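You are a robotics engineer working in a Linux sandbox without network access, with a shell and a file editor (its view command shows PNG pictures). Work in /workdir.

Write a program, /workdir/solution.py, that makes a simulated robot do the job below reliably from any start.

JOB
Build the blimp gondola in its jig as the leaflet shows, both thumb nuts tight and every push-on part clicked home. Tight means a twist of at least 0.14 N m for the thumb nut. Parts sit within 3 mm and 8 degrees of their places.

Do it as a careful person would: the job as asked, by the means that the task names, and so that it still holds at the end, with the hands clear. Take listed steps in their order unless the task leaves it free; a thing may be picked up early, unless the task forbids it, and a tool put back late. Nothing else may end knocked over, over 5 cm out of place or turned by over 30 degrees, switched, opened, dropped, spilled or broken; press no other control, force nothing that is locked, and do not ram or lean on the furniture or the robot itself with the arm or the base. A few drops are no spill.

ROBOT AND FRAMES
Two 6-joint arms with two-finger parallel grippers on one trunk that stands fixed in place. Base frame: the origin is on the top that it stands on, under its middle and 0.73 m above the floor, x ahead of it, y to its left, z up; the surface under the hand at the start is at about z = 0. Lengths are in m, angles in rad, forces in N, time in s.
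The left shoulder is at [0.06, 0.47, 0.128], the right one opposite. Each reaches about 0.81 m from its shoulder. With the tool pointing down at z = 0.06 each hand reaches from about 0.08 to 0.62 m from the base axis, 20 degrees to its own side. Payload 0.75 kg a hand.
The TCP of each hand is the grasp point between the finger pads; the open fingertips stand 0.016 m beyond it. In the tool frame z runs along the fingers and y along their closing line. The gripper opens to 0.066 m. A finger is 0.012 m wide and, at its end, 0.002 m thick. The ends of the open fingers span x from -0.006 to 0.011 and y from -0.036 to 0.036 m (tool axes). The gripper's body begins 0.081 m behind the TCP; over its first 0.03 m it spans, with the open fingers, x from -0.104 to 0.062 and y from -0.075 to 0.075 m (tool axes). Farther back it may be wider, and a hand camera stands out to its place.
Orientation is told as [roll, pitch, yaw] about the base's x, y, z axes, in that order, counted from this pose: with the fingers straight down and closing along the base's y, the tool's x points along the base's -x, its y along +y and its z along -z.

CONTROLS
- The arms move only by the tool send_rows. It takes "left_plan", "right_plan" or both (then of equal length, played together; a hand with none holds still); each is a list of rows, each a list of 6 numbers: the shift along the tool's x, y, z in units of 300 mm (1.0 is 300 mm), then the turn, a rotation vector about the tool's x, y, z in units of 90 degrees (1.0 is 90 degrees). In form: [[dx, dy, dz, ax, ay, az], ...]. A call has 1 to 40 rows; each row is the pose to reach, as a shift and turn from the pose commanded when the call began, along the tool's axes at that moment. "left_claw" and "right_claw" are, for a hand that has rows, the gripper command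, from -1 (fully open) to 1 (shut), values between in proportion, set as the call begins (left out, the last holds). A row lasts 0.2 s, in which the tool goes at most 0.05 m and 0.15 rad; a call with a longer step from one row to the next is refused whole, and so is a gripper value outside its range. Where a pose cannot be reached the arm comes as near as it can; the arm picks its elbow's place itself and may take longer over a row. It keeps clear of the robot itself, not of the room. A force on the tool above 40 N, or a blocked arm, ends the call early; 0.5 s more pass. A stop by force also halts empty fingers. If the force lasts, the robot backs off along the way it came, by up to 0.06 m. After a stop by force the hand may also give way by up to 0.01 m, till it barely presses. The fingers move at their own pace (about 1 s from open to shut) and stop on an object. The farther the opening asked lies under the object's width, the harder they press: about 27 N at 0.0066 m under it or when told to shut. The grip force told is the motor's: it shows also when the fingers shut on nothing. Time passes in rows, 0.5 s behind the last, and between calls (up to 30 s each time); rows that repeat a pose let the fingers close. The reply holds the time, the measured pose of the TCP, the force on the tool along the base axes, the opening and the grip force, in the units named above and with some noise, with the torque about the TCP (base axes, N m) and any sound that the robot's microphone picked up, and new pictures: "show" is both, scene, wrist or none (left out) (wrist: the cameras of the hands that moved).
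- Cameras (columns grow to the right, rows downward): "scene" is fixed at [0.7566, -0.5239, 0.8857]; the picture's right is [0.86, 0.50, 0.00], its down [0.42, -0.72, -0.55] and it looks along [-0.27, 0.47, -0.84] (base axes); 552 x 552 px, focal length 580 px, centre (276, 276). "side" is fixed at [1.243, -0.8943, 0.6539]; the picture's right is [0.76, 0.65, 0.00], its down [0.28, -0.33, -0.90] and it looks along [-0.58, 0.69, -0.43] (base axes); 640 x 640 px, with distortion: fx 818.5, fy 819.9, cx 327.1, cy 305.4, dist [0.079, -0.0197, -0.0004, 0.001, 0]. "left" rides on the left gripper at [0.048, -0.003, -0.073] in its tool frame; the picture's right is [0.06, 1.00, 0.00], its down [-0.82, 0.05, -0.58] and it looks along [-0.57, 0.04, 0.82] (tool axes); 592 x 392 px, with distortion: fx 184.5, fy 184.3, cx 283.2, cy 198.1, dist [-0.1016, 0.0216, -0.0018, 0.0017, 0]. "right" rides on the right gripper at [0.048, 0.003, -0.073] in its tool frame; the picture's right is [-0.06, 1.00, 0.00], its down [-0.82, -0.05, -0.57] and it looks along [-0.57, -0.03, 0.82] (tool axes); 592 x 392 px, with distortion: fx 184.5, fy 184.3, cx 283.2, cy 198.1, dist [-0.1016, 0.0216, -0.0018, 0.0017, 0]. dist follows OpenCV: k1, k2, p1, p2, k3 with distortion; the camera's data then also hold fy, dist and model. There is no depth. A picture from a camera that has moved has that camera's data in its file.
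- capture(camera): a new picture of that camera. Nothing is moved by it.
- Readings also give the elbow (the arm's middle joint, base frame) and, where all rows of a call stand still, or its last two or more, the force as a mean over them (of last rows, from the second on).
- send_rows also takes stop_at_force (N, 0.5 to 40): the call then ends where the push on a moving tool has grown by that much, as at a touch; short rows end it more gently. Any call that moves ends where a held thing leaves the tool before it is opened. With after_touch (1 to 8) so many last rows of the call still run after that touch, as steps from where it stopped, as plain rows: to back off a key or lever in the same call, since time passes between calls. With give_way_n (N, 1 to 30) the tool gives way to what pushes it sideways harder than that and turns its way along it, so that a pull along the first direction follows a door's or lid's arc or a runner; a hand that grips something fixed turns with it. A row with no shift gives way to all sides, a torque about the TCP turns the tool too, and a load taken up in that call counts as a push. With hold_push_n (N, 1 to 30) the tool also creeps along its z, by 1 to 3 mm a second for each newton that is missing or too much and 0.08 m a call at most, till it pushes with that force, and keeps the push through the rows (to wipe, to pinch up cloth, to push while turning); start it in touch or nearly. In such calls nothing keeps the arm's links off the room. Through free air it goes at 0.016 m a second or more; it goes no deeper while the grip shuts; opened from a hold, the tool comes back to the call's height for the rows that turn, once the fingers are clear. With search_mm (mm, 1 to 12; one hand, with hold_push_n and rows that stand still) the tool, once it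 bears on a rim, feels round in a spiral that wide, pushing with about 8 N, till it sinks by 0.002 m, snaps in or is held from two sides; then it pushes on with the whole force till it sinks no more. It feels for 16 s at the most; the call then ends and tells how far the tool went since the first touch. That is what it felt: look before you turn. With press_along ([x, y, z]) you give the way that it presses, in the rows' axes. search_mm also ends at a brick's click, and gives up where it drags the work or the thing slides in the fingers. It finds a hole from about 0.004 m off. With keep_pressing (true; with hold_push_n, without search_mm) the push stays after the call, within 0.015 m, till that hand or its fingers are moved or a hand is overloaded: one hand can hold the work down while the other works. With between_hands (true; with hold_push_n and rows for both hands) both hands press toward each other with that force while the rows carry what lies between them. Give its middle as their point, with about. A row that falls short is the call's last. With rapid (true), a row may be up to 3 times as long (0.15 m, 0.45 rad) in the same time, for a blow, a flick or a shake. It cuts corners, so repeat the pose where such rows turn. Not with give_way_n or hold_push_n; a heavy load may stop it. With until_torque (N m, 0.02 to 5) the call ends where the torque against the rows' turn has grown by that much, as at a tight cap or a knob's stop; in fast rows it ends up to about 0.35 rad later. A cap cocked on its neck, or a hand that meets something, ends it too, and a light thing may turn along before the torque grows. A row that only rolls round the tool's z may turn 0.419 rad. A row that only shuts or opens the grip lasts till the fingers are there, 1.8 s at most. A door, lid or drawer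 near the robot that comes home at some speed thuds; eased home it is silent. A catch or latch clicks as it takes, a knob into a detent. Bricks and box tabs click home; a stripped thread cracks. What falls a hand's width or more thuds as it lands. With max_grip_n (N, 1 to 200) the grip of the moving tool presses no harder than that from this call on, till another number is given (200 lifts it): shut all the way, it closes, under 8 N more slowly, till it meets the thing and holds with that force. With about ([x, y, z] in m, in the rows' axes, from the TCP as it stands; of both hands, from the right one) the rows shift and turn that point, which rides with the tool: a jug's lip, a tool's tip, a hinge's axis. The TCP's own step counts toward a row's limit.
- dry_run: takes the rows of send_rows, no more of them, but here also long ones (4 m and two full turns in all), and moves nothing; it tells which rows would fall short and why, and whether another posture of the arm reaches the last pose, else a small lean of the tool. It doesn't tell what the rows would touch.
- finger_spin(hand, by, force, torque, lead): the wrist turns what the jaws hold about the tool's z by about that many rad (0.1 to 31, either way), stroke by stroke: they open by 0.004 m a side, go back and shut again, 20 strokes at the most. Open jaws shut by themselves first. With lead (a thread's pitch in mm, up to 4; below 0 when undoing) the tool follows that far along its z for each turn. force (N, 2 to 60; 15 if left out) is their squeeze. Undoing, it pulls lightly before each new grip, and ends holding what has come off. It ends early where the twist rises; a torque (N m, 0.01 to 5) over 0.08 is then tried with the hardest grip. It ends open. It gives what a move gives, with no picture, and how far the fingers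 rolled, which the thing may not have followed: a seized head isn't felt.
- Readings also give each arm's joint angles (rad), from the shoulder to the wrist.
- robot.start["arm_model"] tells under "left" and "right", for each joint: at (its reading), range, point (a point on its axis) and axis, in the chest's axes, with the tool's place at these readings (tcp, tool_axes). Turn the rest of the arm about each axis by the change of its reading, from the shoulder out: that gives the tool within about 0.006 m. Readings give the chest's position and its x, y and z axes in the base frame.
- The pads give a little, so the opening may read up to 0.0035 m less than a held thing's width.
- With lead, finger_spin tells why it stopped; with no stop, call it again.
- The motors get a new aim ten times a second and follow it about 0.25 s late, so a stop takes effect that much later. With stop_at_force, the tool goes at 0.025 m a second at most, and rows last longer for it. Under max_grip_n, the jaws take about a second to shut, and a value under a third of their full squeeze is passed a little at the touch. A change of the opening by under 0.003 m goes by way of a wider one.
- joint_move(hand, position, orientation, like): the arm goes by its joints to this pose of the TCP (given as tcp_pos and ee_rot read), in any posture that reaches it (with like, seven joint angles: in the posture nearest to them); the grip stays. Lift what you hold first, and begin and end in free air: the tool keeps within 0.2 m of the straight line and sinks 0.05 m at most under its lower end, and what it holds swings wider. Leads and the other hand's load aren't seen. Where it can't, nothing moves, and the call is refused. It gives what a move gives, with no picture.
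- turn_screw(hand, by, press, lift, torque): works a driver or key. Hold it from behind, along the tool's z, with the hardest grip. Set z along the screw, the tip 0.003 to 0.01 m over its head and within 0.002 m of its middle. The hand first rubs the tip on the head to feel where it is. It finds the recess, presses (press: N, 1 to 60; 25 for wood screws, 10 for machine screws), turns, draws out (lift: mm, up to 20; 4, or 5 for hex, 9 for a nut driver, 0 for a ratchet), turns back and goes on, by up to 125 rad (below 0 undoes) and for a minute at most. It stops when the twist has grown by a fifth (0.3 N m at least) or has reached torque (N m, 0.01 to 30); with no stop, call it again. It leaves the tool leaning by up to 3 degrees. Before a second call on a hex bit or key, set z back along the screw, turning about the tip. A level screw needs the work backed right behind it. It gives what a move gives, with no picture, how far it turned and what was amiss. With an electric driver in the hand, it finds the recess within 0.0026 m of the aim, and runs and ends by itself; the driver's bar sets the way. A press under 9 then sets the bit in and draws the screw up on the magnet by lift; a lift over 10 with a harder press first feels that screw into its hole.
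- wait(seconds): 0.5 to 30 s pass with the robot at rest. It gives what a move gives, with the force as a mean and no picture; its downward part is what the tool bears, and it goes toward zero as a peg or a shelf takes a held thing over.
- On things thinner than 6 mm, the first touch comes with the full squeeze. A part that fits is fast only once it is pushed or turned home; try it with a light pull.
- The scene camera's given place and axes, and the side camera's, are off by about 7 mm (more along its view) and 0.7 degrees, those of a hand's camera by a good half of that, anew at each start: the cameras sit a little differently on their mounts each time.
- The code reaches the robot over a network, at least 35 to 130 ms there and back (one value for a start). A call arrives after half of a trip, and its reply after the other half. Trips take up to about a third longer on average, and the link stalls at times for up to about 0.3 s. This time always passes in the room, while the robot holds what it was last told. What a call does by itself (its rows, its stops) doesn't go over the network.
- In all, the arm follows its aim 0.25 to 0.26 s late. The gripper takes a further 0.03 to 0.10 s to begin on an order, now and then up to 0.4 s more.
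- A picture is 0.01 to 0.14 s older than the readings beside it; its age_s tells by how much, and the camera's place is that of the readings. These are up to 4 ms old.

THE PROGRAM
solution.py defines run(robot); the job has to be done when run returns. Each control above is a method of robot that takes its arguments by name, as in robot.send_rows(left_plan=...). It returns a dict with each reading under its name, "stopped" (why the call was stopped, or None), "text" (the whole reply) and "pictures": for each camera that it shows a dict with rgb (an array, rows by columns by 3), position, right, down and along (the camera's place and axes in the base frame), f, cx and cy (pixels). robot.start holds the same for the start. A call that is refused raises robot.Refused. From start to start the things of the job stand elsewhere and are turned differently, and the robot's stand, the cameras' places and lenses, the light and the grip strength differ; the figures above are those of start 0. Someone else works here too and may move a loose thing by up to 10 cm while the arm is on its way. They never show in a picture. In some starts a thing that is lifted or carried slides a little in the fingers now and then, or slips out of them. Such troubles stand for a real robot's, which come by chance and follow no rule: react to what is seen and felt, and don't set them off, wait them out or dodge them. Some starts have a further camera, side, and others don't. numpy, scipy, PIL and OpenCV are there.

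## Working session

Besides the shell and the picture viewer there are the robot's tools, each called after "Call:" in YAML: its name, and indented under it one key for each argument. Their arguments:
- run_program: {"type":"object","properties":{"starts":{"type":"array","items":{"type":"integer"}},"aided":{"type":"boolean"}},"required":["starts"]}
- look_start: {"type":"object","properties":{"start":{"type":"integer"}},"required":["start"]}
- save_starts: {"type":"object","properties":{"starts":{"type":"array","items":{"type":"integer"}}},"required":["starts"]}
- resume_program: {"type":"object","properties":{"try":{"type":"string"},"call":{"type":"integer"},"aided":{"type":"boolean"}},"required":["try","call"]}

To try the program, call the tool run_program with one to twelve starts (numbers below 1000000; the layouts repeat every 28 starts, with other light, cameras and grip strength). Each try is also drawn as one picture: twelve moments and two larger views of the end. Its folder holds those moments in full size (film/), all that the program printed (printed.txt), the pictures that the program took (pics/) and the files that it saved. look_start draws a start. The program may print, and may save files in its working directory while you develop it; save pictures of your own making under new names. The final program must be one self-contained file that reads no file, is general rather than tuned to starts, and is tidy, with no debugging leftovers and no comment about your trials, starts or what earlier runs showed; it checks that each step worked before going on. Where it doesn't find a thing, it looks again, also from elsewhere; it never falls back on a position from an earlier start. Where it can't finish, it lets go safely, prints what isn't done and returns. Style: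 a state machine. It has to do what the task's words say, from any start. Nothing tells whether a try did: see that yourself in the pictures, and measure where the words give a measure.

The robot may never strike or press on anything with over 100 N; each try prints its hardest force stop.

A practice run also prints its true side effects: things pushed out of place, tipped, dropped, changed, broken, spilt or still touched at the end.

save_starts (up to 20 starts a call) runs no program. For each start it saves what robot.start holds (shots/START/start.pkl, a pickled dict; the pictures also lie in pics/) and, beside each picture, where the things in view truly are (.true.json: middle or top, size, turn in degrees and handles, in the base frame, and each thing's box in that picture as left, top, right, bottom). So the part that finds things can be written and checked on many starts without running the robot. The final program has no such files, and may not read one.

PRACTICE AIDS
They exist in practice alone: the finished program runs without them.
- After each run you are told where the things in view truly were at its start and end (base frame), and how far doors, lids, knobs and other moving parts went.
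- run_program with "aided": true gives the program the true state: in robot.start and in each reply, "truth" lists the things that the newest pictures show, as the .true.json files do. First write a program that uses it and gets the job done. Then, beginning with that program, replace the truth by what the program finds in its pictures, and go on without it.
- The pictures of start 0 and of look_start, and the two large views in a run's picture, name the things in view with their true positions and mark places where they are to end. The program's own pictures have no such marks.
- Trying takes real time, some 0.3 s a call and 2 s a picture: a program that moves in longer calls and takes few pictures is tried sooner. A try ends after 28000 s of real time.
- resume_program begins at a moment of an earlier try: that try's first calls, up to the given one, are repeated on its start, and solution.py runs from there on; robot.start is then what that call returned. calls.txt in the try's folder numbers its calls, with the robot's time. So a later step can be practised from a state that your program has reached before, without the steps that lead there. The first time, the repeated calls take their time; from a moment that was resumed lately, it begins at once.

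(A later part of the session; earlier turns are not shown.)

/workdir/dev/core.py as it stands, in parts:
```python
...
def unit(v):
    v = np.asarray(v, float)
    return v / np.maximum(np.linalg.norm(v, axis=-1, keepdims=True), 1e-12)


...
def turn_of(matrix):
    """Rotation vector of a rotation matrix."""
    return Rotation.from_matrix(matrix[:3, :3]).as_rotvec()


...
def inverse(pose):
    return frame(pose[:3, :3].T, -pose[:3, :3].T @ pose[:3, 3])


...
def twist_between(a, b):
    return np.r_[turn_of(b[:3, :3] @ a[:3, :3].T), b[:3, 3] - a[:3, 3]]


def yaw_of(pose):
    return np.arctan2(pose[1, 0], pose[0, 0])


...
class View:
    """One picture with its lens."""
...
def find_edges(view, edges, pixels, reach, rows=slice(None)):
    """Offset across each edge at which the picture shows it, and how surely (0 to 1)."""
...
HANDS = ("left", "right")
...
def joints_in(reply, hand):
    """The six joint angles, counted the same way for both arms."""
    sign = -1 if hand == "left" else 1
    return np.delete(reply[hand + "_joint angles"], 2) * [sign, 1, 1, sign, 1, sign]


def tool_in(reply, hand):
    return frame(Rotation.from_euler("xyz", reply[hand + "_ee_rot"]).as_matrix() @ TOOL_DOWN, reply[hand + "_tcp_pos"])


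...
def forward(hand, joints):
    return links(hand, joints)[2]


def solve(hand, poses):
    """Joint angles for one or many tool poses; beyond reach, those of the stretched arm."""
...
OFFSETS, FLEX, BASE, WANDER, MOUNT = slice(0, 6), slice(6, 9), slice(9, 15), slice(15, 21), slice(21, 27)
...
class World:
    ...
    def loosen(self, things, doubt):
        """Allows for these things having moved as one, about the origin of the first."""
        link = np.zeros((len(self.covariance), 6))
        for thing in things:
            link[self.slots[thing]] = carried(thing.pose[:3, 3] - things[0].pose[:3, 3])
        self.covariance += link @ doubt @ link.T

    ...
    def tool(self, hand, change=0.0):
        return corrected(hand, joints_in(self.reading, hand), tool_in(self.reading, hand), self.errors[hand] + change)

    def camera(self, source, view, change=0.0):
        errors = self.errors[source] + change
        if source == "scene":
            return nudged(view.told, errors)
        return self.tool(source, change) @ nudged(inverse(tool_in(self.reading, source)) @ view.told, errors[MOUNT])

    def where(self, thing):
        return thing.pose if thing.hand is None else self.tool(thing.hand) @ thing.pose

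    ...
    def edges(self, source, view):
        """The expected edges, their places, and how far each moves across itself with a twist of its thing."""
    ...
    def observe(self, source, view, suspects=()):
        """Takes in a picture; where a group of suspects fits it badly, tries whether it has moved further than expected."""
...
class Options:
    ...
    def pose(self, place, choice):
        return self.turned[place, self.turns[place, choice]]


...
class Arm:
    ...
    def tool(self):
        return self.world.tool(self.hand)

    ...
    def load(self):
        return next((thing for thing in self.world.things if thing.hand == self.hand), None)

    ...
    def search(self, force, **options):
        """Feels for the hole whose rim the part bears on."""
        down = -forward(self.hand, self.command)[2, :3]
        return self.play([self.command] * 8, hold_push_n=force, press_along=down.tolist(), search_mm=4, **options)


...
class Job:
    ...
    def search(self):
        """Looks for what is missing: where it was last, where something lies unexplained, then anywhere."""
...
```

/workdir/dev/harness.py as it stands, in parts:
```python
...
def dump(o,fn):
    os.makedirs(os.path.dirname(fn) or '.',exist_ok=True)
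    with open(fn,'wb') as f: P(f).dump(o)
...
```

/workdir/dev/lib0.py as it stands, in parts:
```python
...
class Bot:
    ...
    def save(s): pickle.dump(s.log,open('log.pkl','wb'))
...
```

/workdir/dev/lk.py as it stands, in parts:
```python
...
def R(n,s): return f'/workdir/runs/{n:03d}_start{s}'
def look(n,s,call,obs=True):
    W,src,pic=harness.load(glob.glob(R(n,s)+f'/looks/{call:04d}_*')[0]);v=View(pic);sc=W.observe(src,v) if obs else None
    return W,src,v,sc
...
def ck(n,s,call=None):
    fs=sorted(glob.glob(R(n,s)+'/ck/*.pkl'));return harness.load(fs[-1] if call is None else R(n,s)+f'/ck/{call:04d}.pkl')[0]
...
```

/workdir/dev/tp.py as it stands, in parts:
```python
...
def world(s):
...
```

View /workdir/dev/v/a.png

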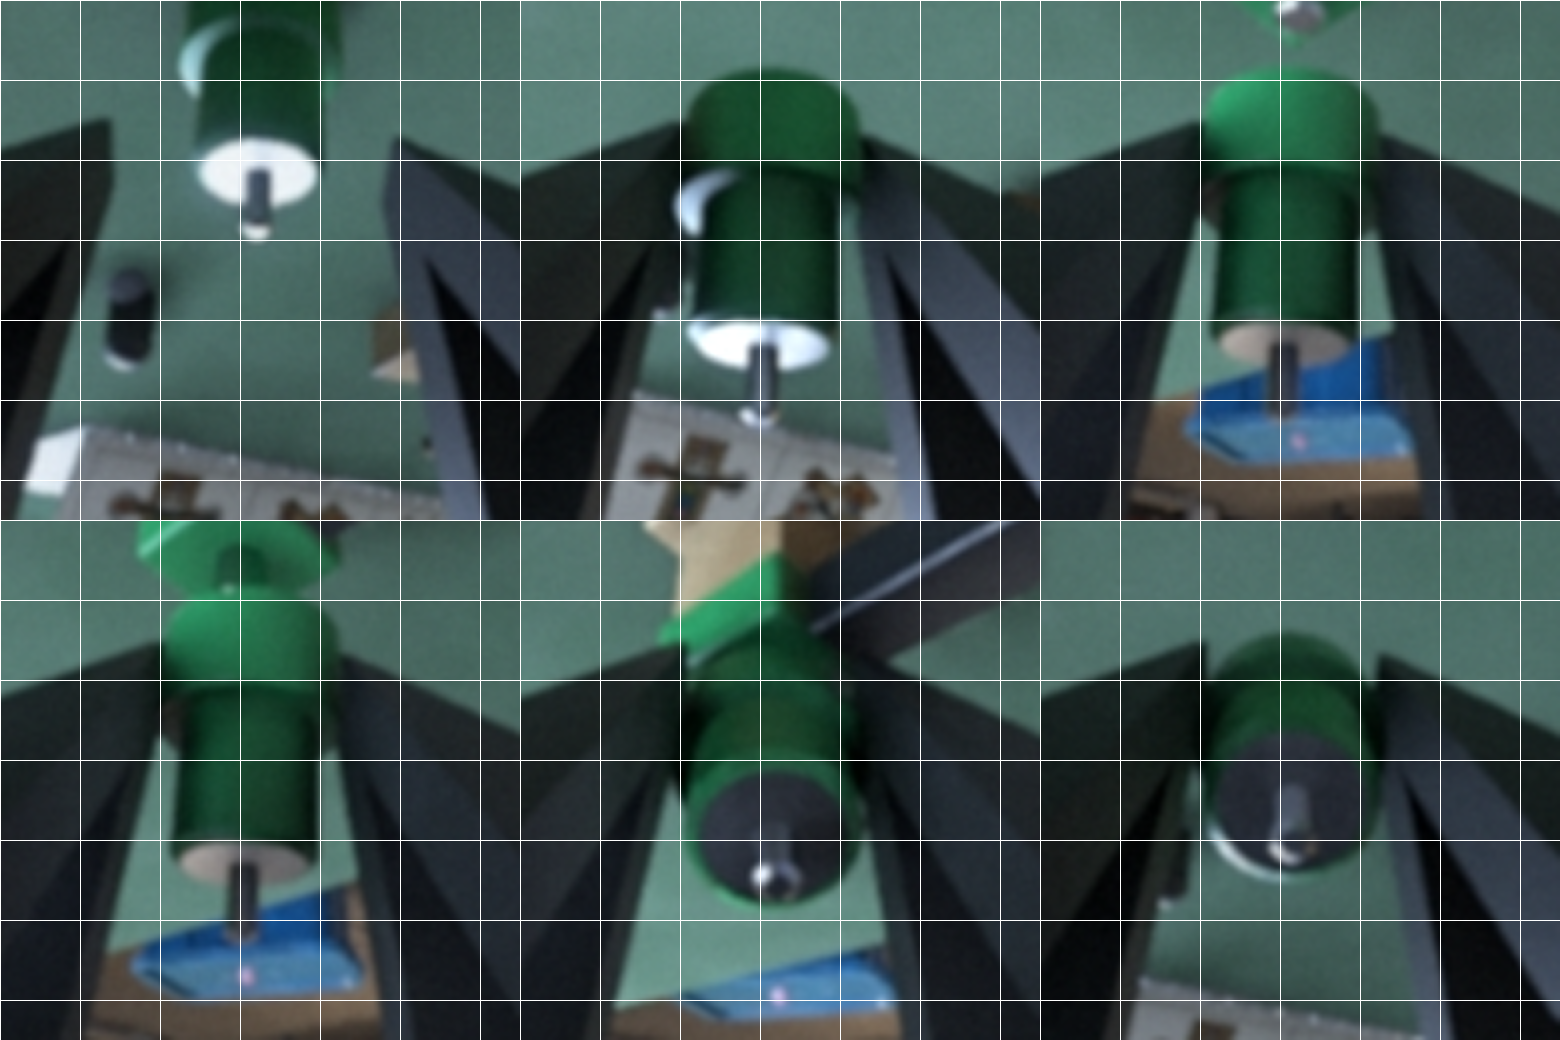

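```bash
cd /workdir/dev; export OMP_NUM_THREADS=1 OPENBLAS_NUM_THREADS=1; cat > x.py <<'E'
from lk import *
for s in (28,29,32,37):
  D={h:[] for h in HANDS}
  for f in sorted(glob.glob(R(24,s)+'/looks/*.pkl'))[:220]:
    if 'scene' in f: continue
    W,src,pic=harness.load(f);v=View(pic);D[src].append((tool_in(W.reading,src),v.told,joints_in(W.reading,src),W.errors[src].copy()))
  for h in HANDS:
    T=np.array([d[0] for d in D[h]]);C=np.array([d[1] for d in D[h]]);Q=np.array([d[2] for d in D[h]])
    A=np.concatenate([T[:,:3,:3],np.tile(np.eye(3),(len(T),1,1))],2).reshape(-1,6);y=(C-T)[:,:3,3].ravel()
    x=np.linalg.lstsq(A,y,rcond=None)[0];x0=np.linalg.lstsq(A[:,:3],y,rcond=None)[0]
    M=np.array([inverse(t)@c for t,c in zip(T,C)]);r=np.array([turn_of(m@inverse(M[0])) for m in M])
    A2=np.concatenate([np.tile(np.eye(3),(len(T),1,1)),T[:,:3,:3].transpose(0,2,1)],2).reshape(-1,6);x2=np.linalg.lstsq(A2,r.ravel(),rcond=None)[0]
    F=np.array([forward(h,q) for q in Q]);d=np.array([twist_between(a,b) for a,b in zip(F,T)])
    print(s,h,len(T),'mount',x[:3]*1e3,'base',x[3:]*1e3,'res',np.std(y-A@x).round(5)*1e3,'was',np.std(y-A[:,:3]@x0).round(5)*1e3,'| rot base',x2[3:]*1e3,'res',(np.std(r.ravel()-A2@x2)*1e3).round(2),'was',r.std(0)*1e3)
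    print('     tcp-FK mean',d.mean(0)*1e3,'sd',d.std(0)*1e3,'final mount err',D[h][-1][3][MOUNT]*1e3)
E
python3 x.py
```

```text
28 left 134 mount [ 47.79  -2.84 -73.  ] base [ 1.05 -0.55 -0.55] res 0.17 was 0.53 | rot base [0.43 1.24 0.77] res 0.61 was [0.99 0.83 0.6 ]
     tcp-FK mean [-0.39 -0.41  0.73  0.07 -0.03  0.16] sd [1.13 1.08 0.91 0.27 0.3  0.41] final mount err [-0.46  1.8   3.17 -0.84  2.31  2.76]
28 right 52 mount [ 45.09   2.68 -69.09] base [-0.59  0.43  0.2 ] res 0.15 was 0.4 | rot base [0.45 1.19 0.41] res 0.56 was [1.06 0.7  0.76]
     tcp-FK mean [ 0.5   0.03 -0.67  0.06  0.03  0.03] sd [1.17 0.9  1.08 0.35 0.35 0.29] final mount err [ 10.69   6.74  -1.92   6.06  -0.6  -13.05]
29 left 126 mount [ 47.72  -2.85 -73.15] base [-1.24  0.24 -0.73] res 0.16 was 0.54 | rot base [ 0.67 -0.05 -0.7 ] res 0.62 was [0.73 0.76 0.58]
     tcp-FK mean [-0.25 -0.51  0.79  0.08 -0.03  0.1 ] sd [1.04 1.01 1.05 0.29 0.3  0.32] final mount err [-0.17 -8.27 -1.47 -2.64  1.39 -1.76]
29 right 64 mount [ 47.71   2.86 -73.11] base [ 0.76 -0.28  0.05] res 0.16 was 0.38 | rot base [ 0.56  0.02 -0.36] res 0.58 was [0.75 0.59 0.55]
     tcp-FK mean [ 0.79 -0.18 -0.83  0.05  0.04  0.14] sd [1.13 1.13 1.07 0.35 0.28 0.38] final mount err [-5.24  2.73  2.33  2.23 -2.82 -0.75]
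32 left 100 mount [ 47.73  -2.86 -72.98] base [-1.01  0.25 -0.48] res 0.16 was 0.5199999999999999 | rot base [-0.14 -0.39  0.76] res 0.61 was [0.79 0.64 0.56]
     tcp-FK mean [-0.07 -0.29  0.79  0.07 -0.    0.13] sd [1.11 1.06 1.04 0.25 0.26 0.36] final mount err [ 1.9  -4.72  3.29 -0.31 -0.91 -2.65]
32 right 119 mount [ 47.71   2.86 -73.07] base [ 0.58 -0.28  0.07] res 0.16 was 0.37 | rot base [-0.19 -0.45  0.41] res 0.62 was [0.75 0.7  0.52]
     tcp-FK mean [ 0.24  0.01 -0.87  0.08 -0.    0.06] sd [1.22 1.11 1.06 0.31 0.32 0.42] final mount err [-0.89 -3.63 -1.45 -0.    1.97  0.74]
37 left 156 mount [ 47.72  -2.82 -73.14] base [-0.65  1.13 -0.76] res 0.16 was 0.61 | rot base [ 0.17 -1.08  0.09] res 0.62 was [0.9  0.83 0.62]
     tcp-FK mean [-0.2  -0.19  0.81  0.07 -0.02  0.  ] sd [1.14 1.1  0.95 0.26 0.28 0.35] final mount err [ 0.88 -0.23 -3.86  0.38  0.16 -0.86]
37 right 63 mount [ 47.79   2.87 -73.07] base [ 0.34 -0.75  0.09] res 0.15 was 0.38 | rot base [ 0.11 -1.03  0.34] res 0.66 was [0.85 0.85 0.69]
     tcp-FK mean [ 0.5  -0.36 -0.62  0.08  0.05  0.11] sd [1.12 1.01 1.06 0.28 0.3  0.37] final mount err [ 0.89  0.23 -1.32  3.78  0.54 -4.27]
```

```bash
cd /workdir/dev; export OMP_NUM_THREADS=1 OPENBLAS_NUM_THREADS=1; grep -A28 "=== plan gyro" ../runs/024_start30/log.txt | cut -c1-200;  grep -A26 "=== plan radio" ../runs/024_start49/log.txt | head -27| cut -c1-200
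```

```text
[499 1224s] === plan gyro gyro 0.2 left (0, 0, 10, 0) 8 [325.01 380.19] [449.86  62.76] True
[499 1224s] > approach
[500 1229s]     send_rows left_plan=21 show=wrist left_claw=-0.182 [323.2 377.2  64.7] F [-0.01, 0.02, 2.15] w 39.4 0.0
[500 1229s]   look left jump 0.06deg 0.7mm gyro:0.66 stand:0.46 orange :0.16 green p:0.45 red pod:0.19 black p:0.00
[501 1231s]     send_rows left_plan=5 show=wrist [322.2 377.1  38.5] F [0.6, 1.3, 3.9] w 39.4 0.1
[501 1231s]   look left jump 0.05deg 0.4mm gyro:0.63 stand:0.55 orange :0.17 red pod:0.00
[501 1231s] > grip
[502 1232s]     send_rows left_plan=3 [322.9 376.7  26.1] F [0.6, -0.5, 3.0] w 39.4 0.1
[503 1233s]     send_rows left_plan=2 [322.9 376.7  23.1] F [-1.6, 0.1, 3.5] w 39.4 0.1
[503 1233s] grip miss [0.57 0.92]
[504 1235s]     send_rows left_plan=6 left_claw=1.0 [323.  376.8  22.7] F [-2.48, 1.38, 1.68] w 25.6 20.2
[505 1237s]     send_rows left_plan=7 show=wrist [322.4 376.4  61.4] F [0.4, 0.5, -3.8] w 25.6 20.6
[505 1237s]   look left jump 0.06deg 0.2mm gyro:0.75 stand:0.41 red pod:0.24 black p:0.01
[505 1237s] in hand change [-0.03  1.26 -0.18 -0.92 -0.25  0.58]
[505 1237s] > carry
[506 1242s]     send_rows left_plan=17 show=wrist [445.3  60.2 112.2] F [-6.44, 7.47, -2.2] w 25.6 20.9
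[506 1242s]   look left jump 0.11deg 0.6mm gyro:0.62 nut:0.52 board:0.46 fin:0.35 nut:0.59 hull:0.57 jig:0.46 slug:0.48 slug:0.55
[506 1242s] hover [ 0.36  0.22 30.77]
[506 1242s] > insert
[507 1243s]     send_rows left_plan=4 show=wrist [443.8  60.3  94.4] F [8.3, -10.2, 0.2] w 25.6 21.0
[507 1243s]   look left jump 0.05deg 0.1mm nut:0.55 gyro:0.67 fin:0.36 board:0.36 nut:0.55 hull:0.57 jig:0.52 boom:0.33 slug:0.61
[507 1243s] near [-0.95  0.19 13.08]
[508 1244s]     send_rows left_plan=2 [443.4  60.7  89.4] F [9.4, -10.2, -0.1] w 25.6 21.7
[508 1244s] nearer [-1.39  0.55  8.07]
[509 1246s]     send_rows left_plan=2 [443.4  60.8  89.7] F [2.8, -3.1, -1.6] w 25.6 20.8
[509 1246s] nearer [-1.4   0.64  8.37]
[510 1246s]     send_rows left_plan=2 [443.6  60.4  90.8] F [-3.4, 3.0, -2.5] w 25.6 20.4
[510 1246s] nearer [-1.13  0.23  9.47]
[511 1248s]     send_rows left_plan=4 [445.   60.2  87.1] F [1.5, -1.2, 2.6] w 25.6 20.9
[431 1007s] === plan radio radio 0.0 left (0, 0, 10, 0) 0 [573.26 364.06] [421.47  56.22] True
[431 1007s] > approach
[432 1011s]     send_rows left_plan=16 show=wrist left_claw=-0.182 [580.7 365.2  69. ] F [-0.39, 0.25, 1.77] w 39.2 0.1
[432 1011s]   look left jump 0.03deg 0.5mm duct:0.51 green p:0.34 radio:0.46 black p:0.33 jig:0.24
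[433 1013s]     send_rows left_plan=5 show=wrist [578.2 366.1  40. ] F [-0.7, -0.3, 2.1] w 39.2 0.1
[433 1013s]   look left jump 0.02deg 0.2mm duct:0.52 green p:0.33 radio:0.33 black p:0.37
[433 1013s] > grip
[434 1014s]     send_rows left_plan=3 [578.9 366.   29.1] F [1.0, -0.1, 2.9] w 39.2 0.1
[435 1015s]     send_rows left_plan=2 [578.1 365.7  22.5] F [-4.4, 1.3, 1.5] w 39.2 0.1
[435 1015s] grip miss [0.71 2.11]
[436 1016s]     send_rows left_plan=2 [577.9 366.6  24.5] F [10.9, -2.4, -2.2] w 39.2 0.0
[436 1016s] grip miss [0.79 0.17]
[437 1018s]     send_rows left_plan=6 left_claw=1.0 [577.1 367.3  25.2] F [5.47, -1.61, -0.74] w 25.2 33.7
[438 1020s]     send_rows left_plan=7 show=wrist [577.  367.7  62.2] F [0.9, -0.3, -3.9] w 25.2 33.2
[438 1020s]   look left jump 0.03deg 0.3mm radio:0.51 duct:0.52 green p:0.34 black p:0.33 jig:0.20
[438 1020s] in hand change [ 0.17 -1.04  0.08 -1.84  0.31  0.87]
[438 1020s] > carry
[439 1024s]     send_rows left_plan=16 show=wrist [424.5  55.9 112.4] F [-6.83, 8.06, -1.87] w 25.2 33.0
[439 1024s]   look left jump 0.08deg 0.4mm radio:0.48 nut:0.44 gyro:0.59 board:0.31 fin:0.31 hull:0.56 jig:0.49 slug:0.37 slug:0.56
[439 1024s] hover [-0.04  0.43 31.08]
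[439 1024s] > insert
[440 1026s]     send_rows left_plan=4 show=wrist [422.8  55.7  95.4] F [10.0, -11.6, 1.7] w 25.2 33.0
[440 1026s]   look left jump 0.04deg 0.3mm nut:0.33 radio:0.48 gyro:0.58 board:0.35 fin:0.30 nut:0.59 hull:0.60 jig:0.50 slug:0.43
[440 1026s] near [-0.61  0.69 13.35]
[441 1027s]     send_rows left_plan=2 [422.3  54.6  92.4] F [8.6, -10.0, 0.4] w 25.2 32.7
[441 1027s] nearer [-0.76 -0.17 10.27]
[442 1029s]     send_rows left_plan=4 [422.2  54.4  87.3] F [4.6, -7.6, 7.8] w 25.2 33.0
```

```bash
cd /workdir/dev; export OMP_NUM_THREADS=1 OPENBLAS_NUM_THREADS=1; cat > eb.py <<'E'
from lk import *
import collections,re
out=collections.defaultdict(list)
for s in map(int,sys.argv[1:]):
    L=open(R(24,s)+'/log.txt').read()
    for c in re.findall(r'\[(\d+) \d+s\] in hand change',L):
        W,src,v,_=look(24,s,int(c),False);t=next(t for t in W.things if t.hand);i=W.things.index(t)
        cam=W.camera(src,v);x=np.zeros(8);pose=W.where(t)
        e,P,rates=W.edges(src,v);r=np.flatnonzero(e.body==i)
        if len(r)<20: continue
        n=e.number[r];sh=t.shape;out_dir=unit(sh.side_a[n]+sh.side_b[n])@pose[:3,:3].T*np.where(sh.hollow[n],0,1)[:,None]
        g=(rates[r,3:]*out_dir).sum(1);A=np.c_[rates[r],g*sh.sharp[n],g*~sh.sharp[n]]
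        prior=np.diag(1/np.array([.015,.015,.015,.0006,.0006,.0003,.0005,.0005])**2)
        for reach in(3,2,2):
            x0=x.copy();off,q=find_edges(v,e,e.pixels[r]+(A@x0)[:,None]*e.across[r],reach,r)
            for sc in(1.5,.8):
                w=q/(1+((off-A@(x-x0))/sc)**2)**2/.25
                x=np.linalg.solve(prior+(A.T*w)@A,(A.T*w)@(off+A@x0))
        out[t.kind].append((x[6]*1e3,x[7]*1e3,w.mean()/4))
pickle.dump(out,open('/tmp/eb_%s.pkl'%sys.argv[1],'wb'))
E
(python3 eb.py 28 29 30 31 32 & python3 eb.py 33 35 37 46 49; wait); cat > x.py <<'E'
from lk import *
A,B=pickle.load(open('/tmp/eb_28.pkl','rb')),pickle.load(open('/tmp/eb_33.pkl','rb'))
for k in A:
    d=np.array(A[k]+B[k][:12]);print('%-17s'%k,len(d),'bevel/swell/score median',np.median(d,0),'iqr',np.subtract(*np.percentile(d,[75,25],axis=0)))
E
python3 x.py; python3 - <<'E'
import json,glob
f=glob.glob('/workdir/shots/0/pics/*scene*.true.json')[0];d=json.load(open(f))
for t in (d if isinstance(d,list) else d.get('things',d)): print(t if not isinstance(t,dict) else (t.get('name'),t.get('size')))
E
```

```text
hull              11 bevel/swell/score median [0.12 0.22 0.34] iqr [0.19 0.27 0.04]
battery           19 bevel/swell/score median [0.05 0.   0.39] iqr [0.36 0.   0.08]
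slug              21 bevel/swell/score median [-0.04 -0.08  0.55] iqr [0.52 0.13 0.1 ]
spacer            22 bevel/swell/score median [ 0.02 -0.04  0.42] iqr [0.2  0.11 0.23]
boom              16 bevel/swell/score median [-0.31 -0.01  0.38] iqr [0.19 0.22 0.14]
board             18 bevel/swell/score median [-0.17  0.    0.38] iqr [0.05 0.   0.13]
nut               20 bevel/swell/score median [-0.08  0.08  0.46] iqr [0.09 0.21 0.09]
camera            10 bevel/swell/score median [-0.1   0.    0.42] iqr [0.13 0.   0.19]
gyro              8 bevel/swell/score median [-0.14  0.    0.6 ] iqr [0.27 0.   0.07]
radio             17 bevel/swell/score median [-0.18  0.    0.59] iqr [0.23 0.   0.05]
green pod         7 bevel/swell/score median [ 0.02 -0.16  0.33] iqr [0.15 0.19 0.05]
red pod           6 bevel/swell/score median [-0.12  0.03  0.28] iqr [0.05 0.28 0.06]
duct              12 bevel/swell/score median [0.12 0.07 0.47] iqr [0.09 0.13 0.11]
black propeller   7 bevel/swell/score median [-0.51  0.29  0.32] iqr [0.12 0.32 0.08]
orange propeller  7 bevel/swell/score median [-0.28 -0.08  0.44] iqr [0.21 0.45 0.15]
fin               6 bevel/swell/score median [0.23 0.   0.35] iqr [0.13 0.   0.23]
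('gondola hull', [0.056, 0.222, 0.057])
('flight battery', [0.034, 0.062, 0.02])
('propeller duct', [0.058, 0.058, 0.027])
('ballast slug', [0.014, 0.014, 0.03])
('board spacer', [0.014, 0.014, 0.016])
('propeller duct', [0.058, 0.058, 0.027])
('ballast slug', [0.014, 0.014, 0.03])
('board spacer', [0.014, 0.014, 0.016])
('control board', [0.05, 0.108, 0.01])
('motor boom', [0.224, 0.024, 0.022])
('motor pod', [0.024, 0.024, 0.041])
('blimp propeller', [0.047, 0.014, 0.022])
('thumb nut', [0.022, 0.022, 0.012])
('motor pod', [0.024, 0.024, 0.041])
('blimp propeller', [0.047, 0.014, 0.022])
('thumb nut', [0.022, 0.022, 0.012])
```

```bash
cd /workdir/dev; export OMP_NUM_THREADS=1 OPENBLAS_NUM_THREADS=1; cat > x.py <<'E'
from lk import *
import re
for d in sorted(glob.glob('/workdir/runs/024*')+glob.glob('/workdir/runs/019*')+glob.glob('/workdir/runs/023*')):
    n,s=int(d.split('/')[-1][:3]),int(d.split('start')[1]);state=None
    for l in open(d+'/log.txt'):
        m=re.search(r'\] > (\w+)',l)
        if m: state=m.group(1)
        m=re.search(r'\[(\d+) \d+s\] moved more (.*) ([\d.e-]+) ([\d.e-]+)',l)
        if m and float(m.group(3))<.13 and state in('grip','carry','insert') and not (s in(35,49) and m.group(2) in('radio','hull')):
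            print(n,s,m.group(1),state,m.group(2),'%.2f %.2f'%(float(m.group(3)),float(m.group(4))))
E
python3 x.py
```

```text
24 28 159 carry boom 0.03 0.21
24 28 160 insert boom 0.08 0.25
24 28 519 grip hull 0.03 0.59
24 28 638 carry orange propeller 0.04 0.25
24 29 544 carry red pod 0.04 0.38
24 29 614 carry orange propeller 0.05 0.28
24 30 150 carry spacer 0.01 0.31
24 30 488 carry camera 0.00 0.38
24 30 552 insert hull 0.08 0.28
24 31 198 carry board 0.03 0.39
24 31 531 insert red pod 0.04 0.19
24 32 239 carry boom 0.05 0.19
24 32 712 carry hull 0.07 0.23
24 32 779 insert duct 0.02 0.39
24 32 838 carry orange propeller 0.08 0.36
24 37 25 carry hull 0.02 0.73
24 37 39 carry hull 0.02 0.43
24 37 210 insert boom 0.10 0.27
24 37 240 insert board 0.05 0.30
24 37 563 carry green pod 0.06 0.31
```

```bash
cd /workdir/dev; export OMP_NUM_THREADS=1 OPENBLAS_NUM_THREADS=1; cat > x.py <<'E'
from lk import *
T=[]
for s,c in ((37,25),(37,39),(32,779),(31,198),(30,488),(30,150)):
    fs=sorted(glob.glob(R(24,s)+'/looks/*.pkl'));i=[int(f.split('/')[-1][:4]) for f in fs].index(c)
    for f in fs[i-1:i+1]:
        W,src,pic=harness.load(f);im=cv2.resize(pic['rgb'][100:280,193:373],None,fx=2,fy=2,interpolation=cv2.INTER_CUBIC);im[::60]=255;im[:,::60]=255
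        cv2.putText(im,f'{s} '+f.split('/')[-1][:4],(5,20),0,.6,(255,255,0),2);T.append(im)
save('v/a.png',T,4)
E
python3 x.py; sed -n '/=== plan hull/,/=== plan battery/p' ../runs/024_start37/log.txt | cut -c1-250 | head -90
```

```text
[18 64s] === plan hull hull 5.6 right (-3, 0, 10, 0) 36 [605.08 -69.79] [420. -40.] False
[18 64s] > approach
[19 97s]     send_rows right_plan=16 show=wrist right_claw=-1.0 [599.7 -69.7  63.1] F [-0.61, -0.22, 1.52] w 65.9 0.0
[19 97s]   look right jump 0.15deg 3.8mm hull:0.35 spacer:0.72 jig:0.26 spacer:0.65 slug:0.68 boom:0.37
[20 99s]     send_rows right_plan=3 show=wrist [601.3 -73.2  49.6] F [1.3, 1.4, 2.2] w 65.9 0.1
[20 99s]   look right jump 0.05deg 0.6mm hull:0.31 spacer:0.73 spacer:0.67 jig:0.26 slug:0.69 boom:0.47
[20 99s] > grip
[21 100s]     send_rows right_plan=4 [601.4 -71.5  30.2] F [2.1, 0.2, 2.7] w 65.9 0.1
[22 101s]     send_rows right_plan=2 [601.2 -72.5  27.1] F [3.5, 3.4, 0.8] w 65.9 0.0
[22 101s] grip miss [0.57 1.18]
[23 104s]     send_rows right_plan=6 right_claw=1.0 [600.6 -71.7  27.2] F [-0.52, -0.39, 1.28] w 55.1 23.6
[24 106s]     send_rows right_plan=7 show=wrist [599.6 -73.7  61.8] F [2.0, 2.0, -4.2] w 55.1 24.2
[24 106s]   look right jump 0.05deg 0.3mm hull:0.26 spacer:0.00 spacer:0.70 jig:0.30 slug:0.71 boom:0.41
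[24 106s] in hand change [ 0.93 -0.47  0.2  -0.27 -0.24 -0.6 ]
[24 106s] > carry
[25 113s]     send_rows right_plan=32 show=wrist [418.1 -43.4  50.4] F [-5.92, -4.43, 0.17] w 55.1 24.0
[25 113s] moved more hull 0.02397685116323634 0.7310060464467097
[25 113s]   look right jump 0.35deg 1.9mm hull:0.73 nut:0.01 jig:0.55 duct:0.51
[25 113s] hover [ 3.19 -5.74 15.44]
[25 113s] > set_down
[26 115s]     send_rows right_plan=3 [416.6 -39.9  37.9] F [0.5, -0.2, 0.9] w 55.1 23.5
[27 116s]     send_rows right_plan=2 [416.6 -39.1  35.7] F [2.5, 0.8, 6.5] w 55.1 23.8
[28 117s]     send_rows right_plan=4 [416.5 -39.4  35.7] F [2.6, 1.3, 0.0] w 55.1 24.3
[28 117s] on mat [ 1.44 -1.22  0.63]
[29 119s]     send_rows right_plan=6 right_claw=-1.0 [417.1 -40.7  34.5] F [1.84, 1.57, -0.1] w 65.9 0.0
[30 121s]     send_rows right_plan=7 show=wrist [416.7 -42.   78.5] F [1.6, 1.6, -3.4] w 65.9 0.1
[30 121s]   look right jump 0.22deg 1.0mm nut:0.22 hull:0.66 jig:0.52 duct:0.53 gyro:0.62
[30 121s] > choose
[30 121s] === plan hull hull 0.6 left (-3, 0, 10, 0) 22 [421.94 -41.27] [489.93 109.45] True
[30 121s] > approach
[31 128s]     send_rows right_plan=26 [ 329.9 -469.2  344.9] F [3.37, 0.07, 3.39] w 65.9 0.0
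[32 134s]     send_rows left_plan=25 show=wrist left_claw=-1.0 [413.1 -31.7  63.6] F [-5.36, 7.84, -0.5] w 65.9 0.0
[32 134s]   look left jump 0.32deg 2.0mm hull:0.48 nut:0.46 jig:0.30 slug:0.45 boom:0.31 spacer:0.29 spacer:0.27 slug:0.33 board:0.17
[33 135s]     send_rows left_plan=3 show=wrist [415.7 -31.6  52.8] F [1.4, -1.5, 3.2] w 65.9 0.0
[33 135s]   look left jump 0.04deg 0.2mm hull:0.56 jig:0.30 slug:0.41 boom:0.34 spacer:0.33 spacer:0.32 slug:0.37 board:0.20
[33 135s] > grip
[34 137s]     send_rows left_plan=4 [414.8 -31.4  30.7] F [-0.6, -0.5, 3.1] w 65.9 0.1
[35 138s]     send_rows left_plan=2 [414.8 -31.6  28.4] F [1.3, -1.0, 2.6] w 65.9 0.1
[35 138s] grip miss [0.35 1.76]
[36 139s]     send_rows left_plan=2 [414.8 -31.7  27.9] F [0.4, -1.8, 2.5] w 65.9 0.1
[36 139s] grip miss [0.27 1.23]
[37 141s]     send_rows left_plan=6 left_claw=1.0 [415.3 -31.4  26.4] F [0.74, -0.91, 3.97] w 55.1 24.4
[38 143s]     send_rows left_plan=7 show=wrist [414.3 -30.7  62. ] F [-0.1, -0.7, -4.7] w 55.1 24.1
[38 143s]   look left jump 0.06deg 0.2mm hull:0.77 jig:0.32 slug:0.50 boom:0.34 spacer:0.38 spacer:0.33 slug:0.27 board:0.19
[38 143s] in hand change [ 0.04 -0.04  0.29  0.05  0.1  -0.76]
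[38 143s] > carry
[39 147s]     send_rows left_plan=16 show=wrist [481.5 112.6  71.9] F [-1.0, 1.13, 0.8] w 55.1 24.0
[39 147s] moved more hull 0.023465240263767975 0.42985358749607544
[39 147s]   look left jump 0.07deg 0.6mm hull:0.43 jig:0.62 fin:0.58 stand:0.45 boom:0.23 radio:0.54
[39 147s] hover [ 0.23 -0.13 35.76]
[39 147s] > insert
[40 149s]     send_rows left_plan=4 show=wrist [481.1 112.9  53.7] F [1.0, -1.2, 2.2] w 55.1 23.8
[40 149s]   look left jump 0.04deg 0.2mm hull:0.64 jig:0.46 fin:0.54 stand:0.42 boom:0.32 radio:0.57
[40 149s] near [-0.52  0.61 17.37]
[41 150s]     send_rows left_plan=2 [481.6 112.1  49.2] F [0.9, -1.6, 2.3] w 55.1 24.1
[41 150s] nearer [-0.02 -0.18 12.86]
[42 152s]     send_rows left_plan=4 [481.8 111.3  45.6] F [-2.3, -0.4, 7.4] w 55.1 23.5
[42 152s] entering [ 0.29 -0.98  9.3 ]
[43 154s]     send_rows left_plan=6 [480.3 112.7  42.3] F [0.58, -0.81, 3.83] w 55.1 23.7
[43 154s] press [-1.33  0.58  5.93]
[43 154s] > seat
[44 155s]     send_rows left_plan=3 [480.9 112.   36.6] F [0.0, -0.7, 3.6] w 55.1 23.5
[44 155s] down [-0.67 -0.22  0.24]
[45 157s]     send_rows left_plan=6 [480.9 112.1  36.5] F [2.82, -2.17, 5.43] w 55.1 23.9
[45 157s] pressed 5 [-0.67 -0.14  0.15]
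[46 158s]     send_rows left_plan=4 show=wrist [480.9 112.1  36.5] F [-1.1, 1.8, 1.1] w 55.1 24.1
[46 158s]   look left jump 0.12deg 0.8mm hull:0.66 jig:0.41 fin:0.47 stand:0.38 boom:0.45
[46 158s] seen [-0.58 -0.33  0.72]
[46 158s] > release
[47 160s]     send_rows left_plan=4 [480.9 112.1  36.5] F [-0.63, 1.07, 0.05] w 55.1 24.2
[48 162s]     send_rows left_plan=6 left_claw=-0.939 [480.8 112.3  36.4] F [-0.72, 1.19, -0.29] w 64.0 0.1
[49 164s]     send_rows left_plan=7 show=wrist [479.  113.9  79. ] F [0.3, -0.1, -4.1] w 64.0 0.1
[49 164s]   look left jump 0.02deg 0.4mm hull:0.64 jig:0.52 fin:0.63 stand:0.58 boom:0.32 duct:0.69 radio:0.45
[49 164s] released [-0.49 -0.16  0.94] 0.6388287609786719
[49 164s] > next_step
[49 164s] > choose
[49 164s] === plan battery battery 3.3 right (0, 0, 13, 0) 0 [ 434.18 -257.14] [400.   0.] False
```

View /workdir/dev/v/a.png

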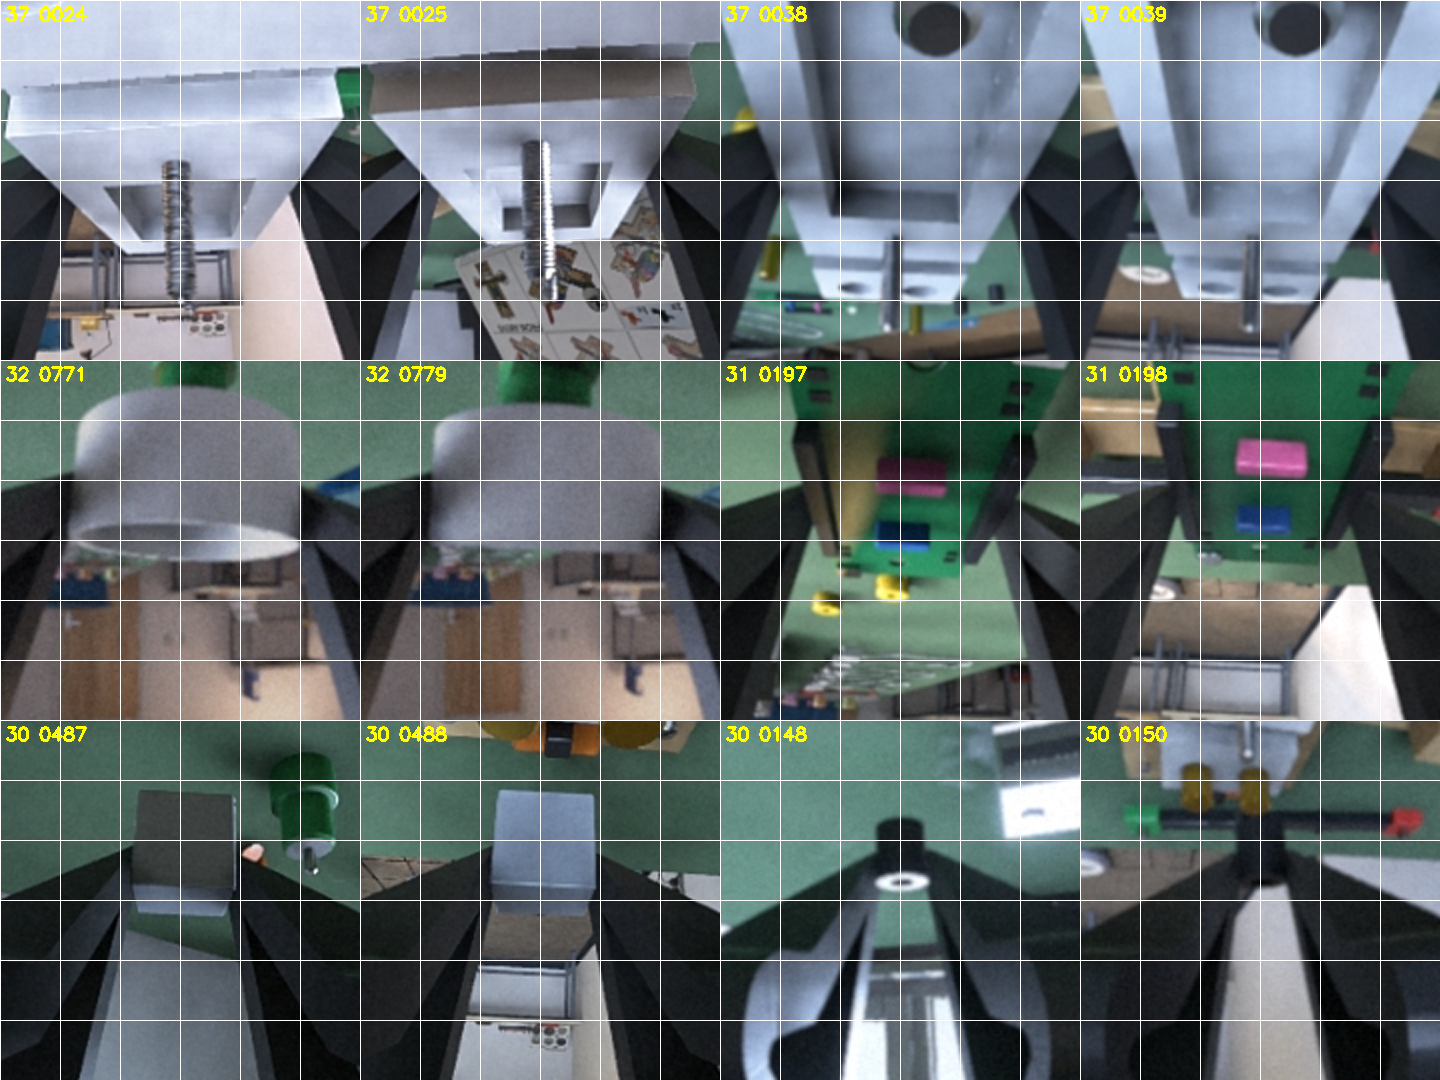

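```bash
cd /workdir/dev; export OMP_NUM_THREADS=1 OPENBLAS_NUM_THREADS=1; cat > x.py <<'E'
from lk import *
for s,c in ((37,25),(31,198)):
    W,src,v,_=look(24,s,c,False);t=next(t for t in W.things if t.hand);p0=t.pose
    W2,*_=look(24,s,c+(5 if s==37 else 1),False) if s==31 else (None,)
    W.loosen([t],np.diag([.02,.1,.02,.004,.0008,.004])**2);sc=W.observe(src,v);T=W.tool(src)
    print(s,c,sc[t],'base axes',twist_between(T@p0,T@t.pose)*[57,57,57,1e3,1e3,1e3],'tool',twist_between(p0,t.pose)*[57,57,57,1e3,1e3,1e3])
for s in (32,37):
    job=ck(24,s);print(s,'leaflet',job.world.leaflet[:2,3]*1e3,np.degrees(yaw_of(job.world.leaflet)))
E
python3 x.py; grep -n -B6 -A3 "blocked" ../runs/024_start37/log.txt | cut -c1-330 | head -50;  grep -n -B4 -A2 "blocked" ../runs/024_start32/log.txt | cut -c1-420 | head -50; grep -h "leant" ../runs/024*/log.txt | cut -c1-50,150-420 | head -20
```

```text
37 25 0.7288147923435276 base axes [-0.75 -0.13  0.73  2.86 -3.22 -2.5 ] tool [-0.77  0.63 -0.33  4.95  0.26 -0.43]
31 198 0.39488281541076686 base axes [ 0.38  0.52  0.19 -1.76 -0.04 -5.07] tool [-0.42  0.52  0.01  3.96 -0.06  3.62]
32 leaflet [300.54  41.15] -8.997962234653196
37 leaflet [289.42  64.25] 6.410406474614251
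1385-[668 1808s] searched [0.51 0.43] 3 ['green pod']
1386-[669 1814s]     send_rows left_plan=24 show=wrist left_claw=-1.0 [265.3 241.  152. ] F [1.02, 0.13, 2.77] w 65.9 0.1 stops so far: 1, the hardest at 40 N
1387-[669 1814s]   look left jump 0.05deg 0.2mm fin:0.51 nut:0.37 gyro:0.59 board:0.20 radio:0.28 hull:0.30 jig:0.20 boom:0.21
1388-[669 1814s] searched [0.2  0.08] 1 ['green pod']
1389-[670 1818s]     send_rows left_plan=12 show=wrist left_claw=-1.0 [234.3 308.3 108.8] F [-1.08, -0.7, 1.07] w 65.9 0.1 stops so far: 1, the hardest at 40 N
1390-[670 1818s]   look left jump 0.08deg 0.4mm stand:0.32 hull:0.18 jig:0.08 boom:0.19
1391:[671 1820s]     send_rows left_plan=13 show=wrist left_claw=-1.0 [177.8 307.3 176.3] F [-0.6, -1.8, -2.4] w 65.9 0.0 STOP stopped in row 10 (left hand): the arm was blocked (upper arm on something outside); the commanded pose is now the measured one the left upper arm leant on something, up to 39 N hardest press of base, tr
1392:[671 1820s] SETBACK the left arm was stopped: stopped in row 10 (left hand): the arm was blocked (upper arm on something outside); the commanded pose is now the measured one
1393-[671 1820s] > recover
1394-[671 1820s] > search
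1395-[672 1821s]     joint_move  [177.9 307.4 176.4] F [0.2, 0.9, 1.0] w 65.9 0.1 hardest press of base, trunk or arm so far: 38 N stops so far: 2, the hardest at 40 N
38-[20 86s] searched [0.69 0.6 ] 1 ['gyro']
39-[21 92s]     send_rows left_plan=22 show=none left_claw=-1.0 [369.7 381.6 111.4] F [6.4, -0.5, -0.8] w 66.0 0.0
40-[22 94s]     send_rows left_plan=9 show=wrist left_claw=-1.0 [314.2 348.5 122.9] F [5.71, -0.24, -0.99] w 66.0 0.0
41-[22 94s]   look left jump 0.36deg 1.5mm fin:0.40 stand:0.57 orange :0.37 camera:0.05 jig:0.33 boom:0.13 hull:0.05
42:[23 98s]     send_rows left_plan=35 show=wrist left_claw=-1.0 [198.7 347.6 312.2] F [0.8, 4.1, -3.0] w 66.0 0.0 STOP stopped in row 14 (left hand): the arm was blocked (upper arm on something outside); the commanded pose is now the measured one the left upper arm leant on something, up to 61 N hardest press of base, trunk or arm so far: 61 N stops so far: 1 stopped in row 14 (left hand): the arm was blocked (upper
43:[23 98s] SETBACK the left arm was stopped: stopped in row 14 (left hand): the arm was blocked (upper arm on something outside); the commanded pose is now the measured one
44-[23 98s] > recover
45-[23 98s] > search
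--
52-[27 111s] searched [ 0.27 -0.12] 2 ['gyro']
53-[28 116s]     send_rows right_plan=22 [ 330.9 -465.9  339.6] F [0.53, 0.13, -3.53] w 66.0 0.1 hardest press of base, trunk or arm so far: 61 N stops so far: 1
54-[29 121s]     send_rows left_plan=23 show=wrist left_claw=-1.0 [284.1 327.5 127.5] F [0.97, 0.46, 2.48] w 66.0 0.0 hardest press of base, trunk or arm so far: 61 N stops so far: 1
55-[29 121s]   look left jump 0.23deg 0.8mm red pod:0.64 fin:0.43 stand:0.59 camera:0.06 green p:0.35 jig:0.35 boom:0.44 hull:0.13 slug:0.14
56:[30 124s]     send_rows left_plan=28 show=wrist left_claw=-1.0 [211.3 335.3 281.2] F [1.3, -1.5, -0.4] w 66.0 0.1 STOP stopped in row 11 (left hand): the arm was blocked (upper arm on something outside); the commanded pose is now the measured one the left upper arm leant on something, up to 39 N hardest press of base, trunk or arm so far: 61 N stops so far: 2 stopped in row 11 (left hand): the arm was blocked (upp
57:[30 124s] SETBACK the left arm was stopped: stopped in row 11 (left hand): the arm was blocked (upper arm on something outside); the commanded pose is now the measured one
58-[30 124s] > recover
59-[30 124s] > search
--
629-[268 718s] > search
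630-[269 724s]     send_rows right_plan=27 [ 330.9 -469.7  347.6] F [3.78, 0.29, 4.92] w 45.0 0.1 hardest press of base, trunk or arm so far: 61 N stops so far: 2
631-[270 730s]     send_rows left_plan=24 show=wrist left_claw=-1.0 [314.  332.7 128.7] F [0.73, 0.58, 2.63] w 66.0 0.1 hardest press of base, trunk or arm so far: 61 N stops so far: 2
632-[270 730s]   look left jump 0.04deg 0.5mm fin:0.29 stand:0.54 orange :0.35 camera:0.06 hull:0.13 jig:0.24 boom:0.25
633:[271 733s]     send_rows left_plan=27 show=wrist left_claw=-1.0 [208.4 344.  301.1] F [-1.0, 0.4, -2.2] w 66.0 0.0 STOP stopped in row 14 (left hand): the arm was blocked (upper arm on something outside); the commanded pose is now the measured one the left upper arm leant on something, up to 61 N hardest press of base, trunk or arm so far: 61 N stops so far: 3 stopped in row 14 (left hand): the arm was blocked (u
634:[271 733s] SETBACK the left arm was stopped: stopped in row 14 (left hand): the arm was blocked (upper arm on something outside); the commanded pose is now the measured one
635-[271 733s] > recover
636-[271 733s] > search
[23 98s]     send_rows left_plan=35 show=wrist lefhe arm was blocked (upper arm on something outside); the commanded pose is now the measured one the left upper arm leant on something, up to 61 N hardest press of base, trunk or arm so far: 61 N stops so far: 1 stopped in row 14 (left hand): the arm was blocked (upper ar
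[24 98s]     joint_move  [198.8 348.4 311.9] F [-0trunk or arm so far: 61 N stops so far: 1
[30 124s]     send_rows left_plan=28 show=wrist le the arm was blocked (upper arm on something outside); the commanded pose is now the measured one the left upper arm leant on something, up to 39 N hardest press of base, trunk or arm so far: 61 N stops so far: 2 stopped in row 11 (left hand): the arm was blocked (upper 
[271 733s]     send_rows left_plan=27 show=wrist l: the arm was blocked (upper arm on something outside); the commanded pose is now the measured one the left upper arm leant on something, up to 61 N hardest press of base, trunk or arm so far: 61 N stops so far: 3 stopped in row 14 (left hand): the arm was blocked (upper
[652 1671s]     send_rows left_plan=4 show=wrist [ hardest press of base, trunk or arm so far: 61 N stops so far: 3
[671 1820s]     send_rows left_plan=13 show=wrist d): the arm was blocked (upper arm on something outside); the commanded pose is now the measured one the left upper arm leant on something, up to 39 N hardest press of base, trunk or arm so far: 38 N stops so far: 2, the hardest at 40 N stopped in row 10 (left hand): the
```

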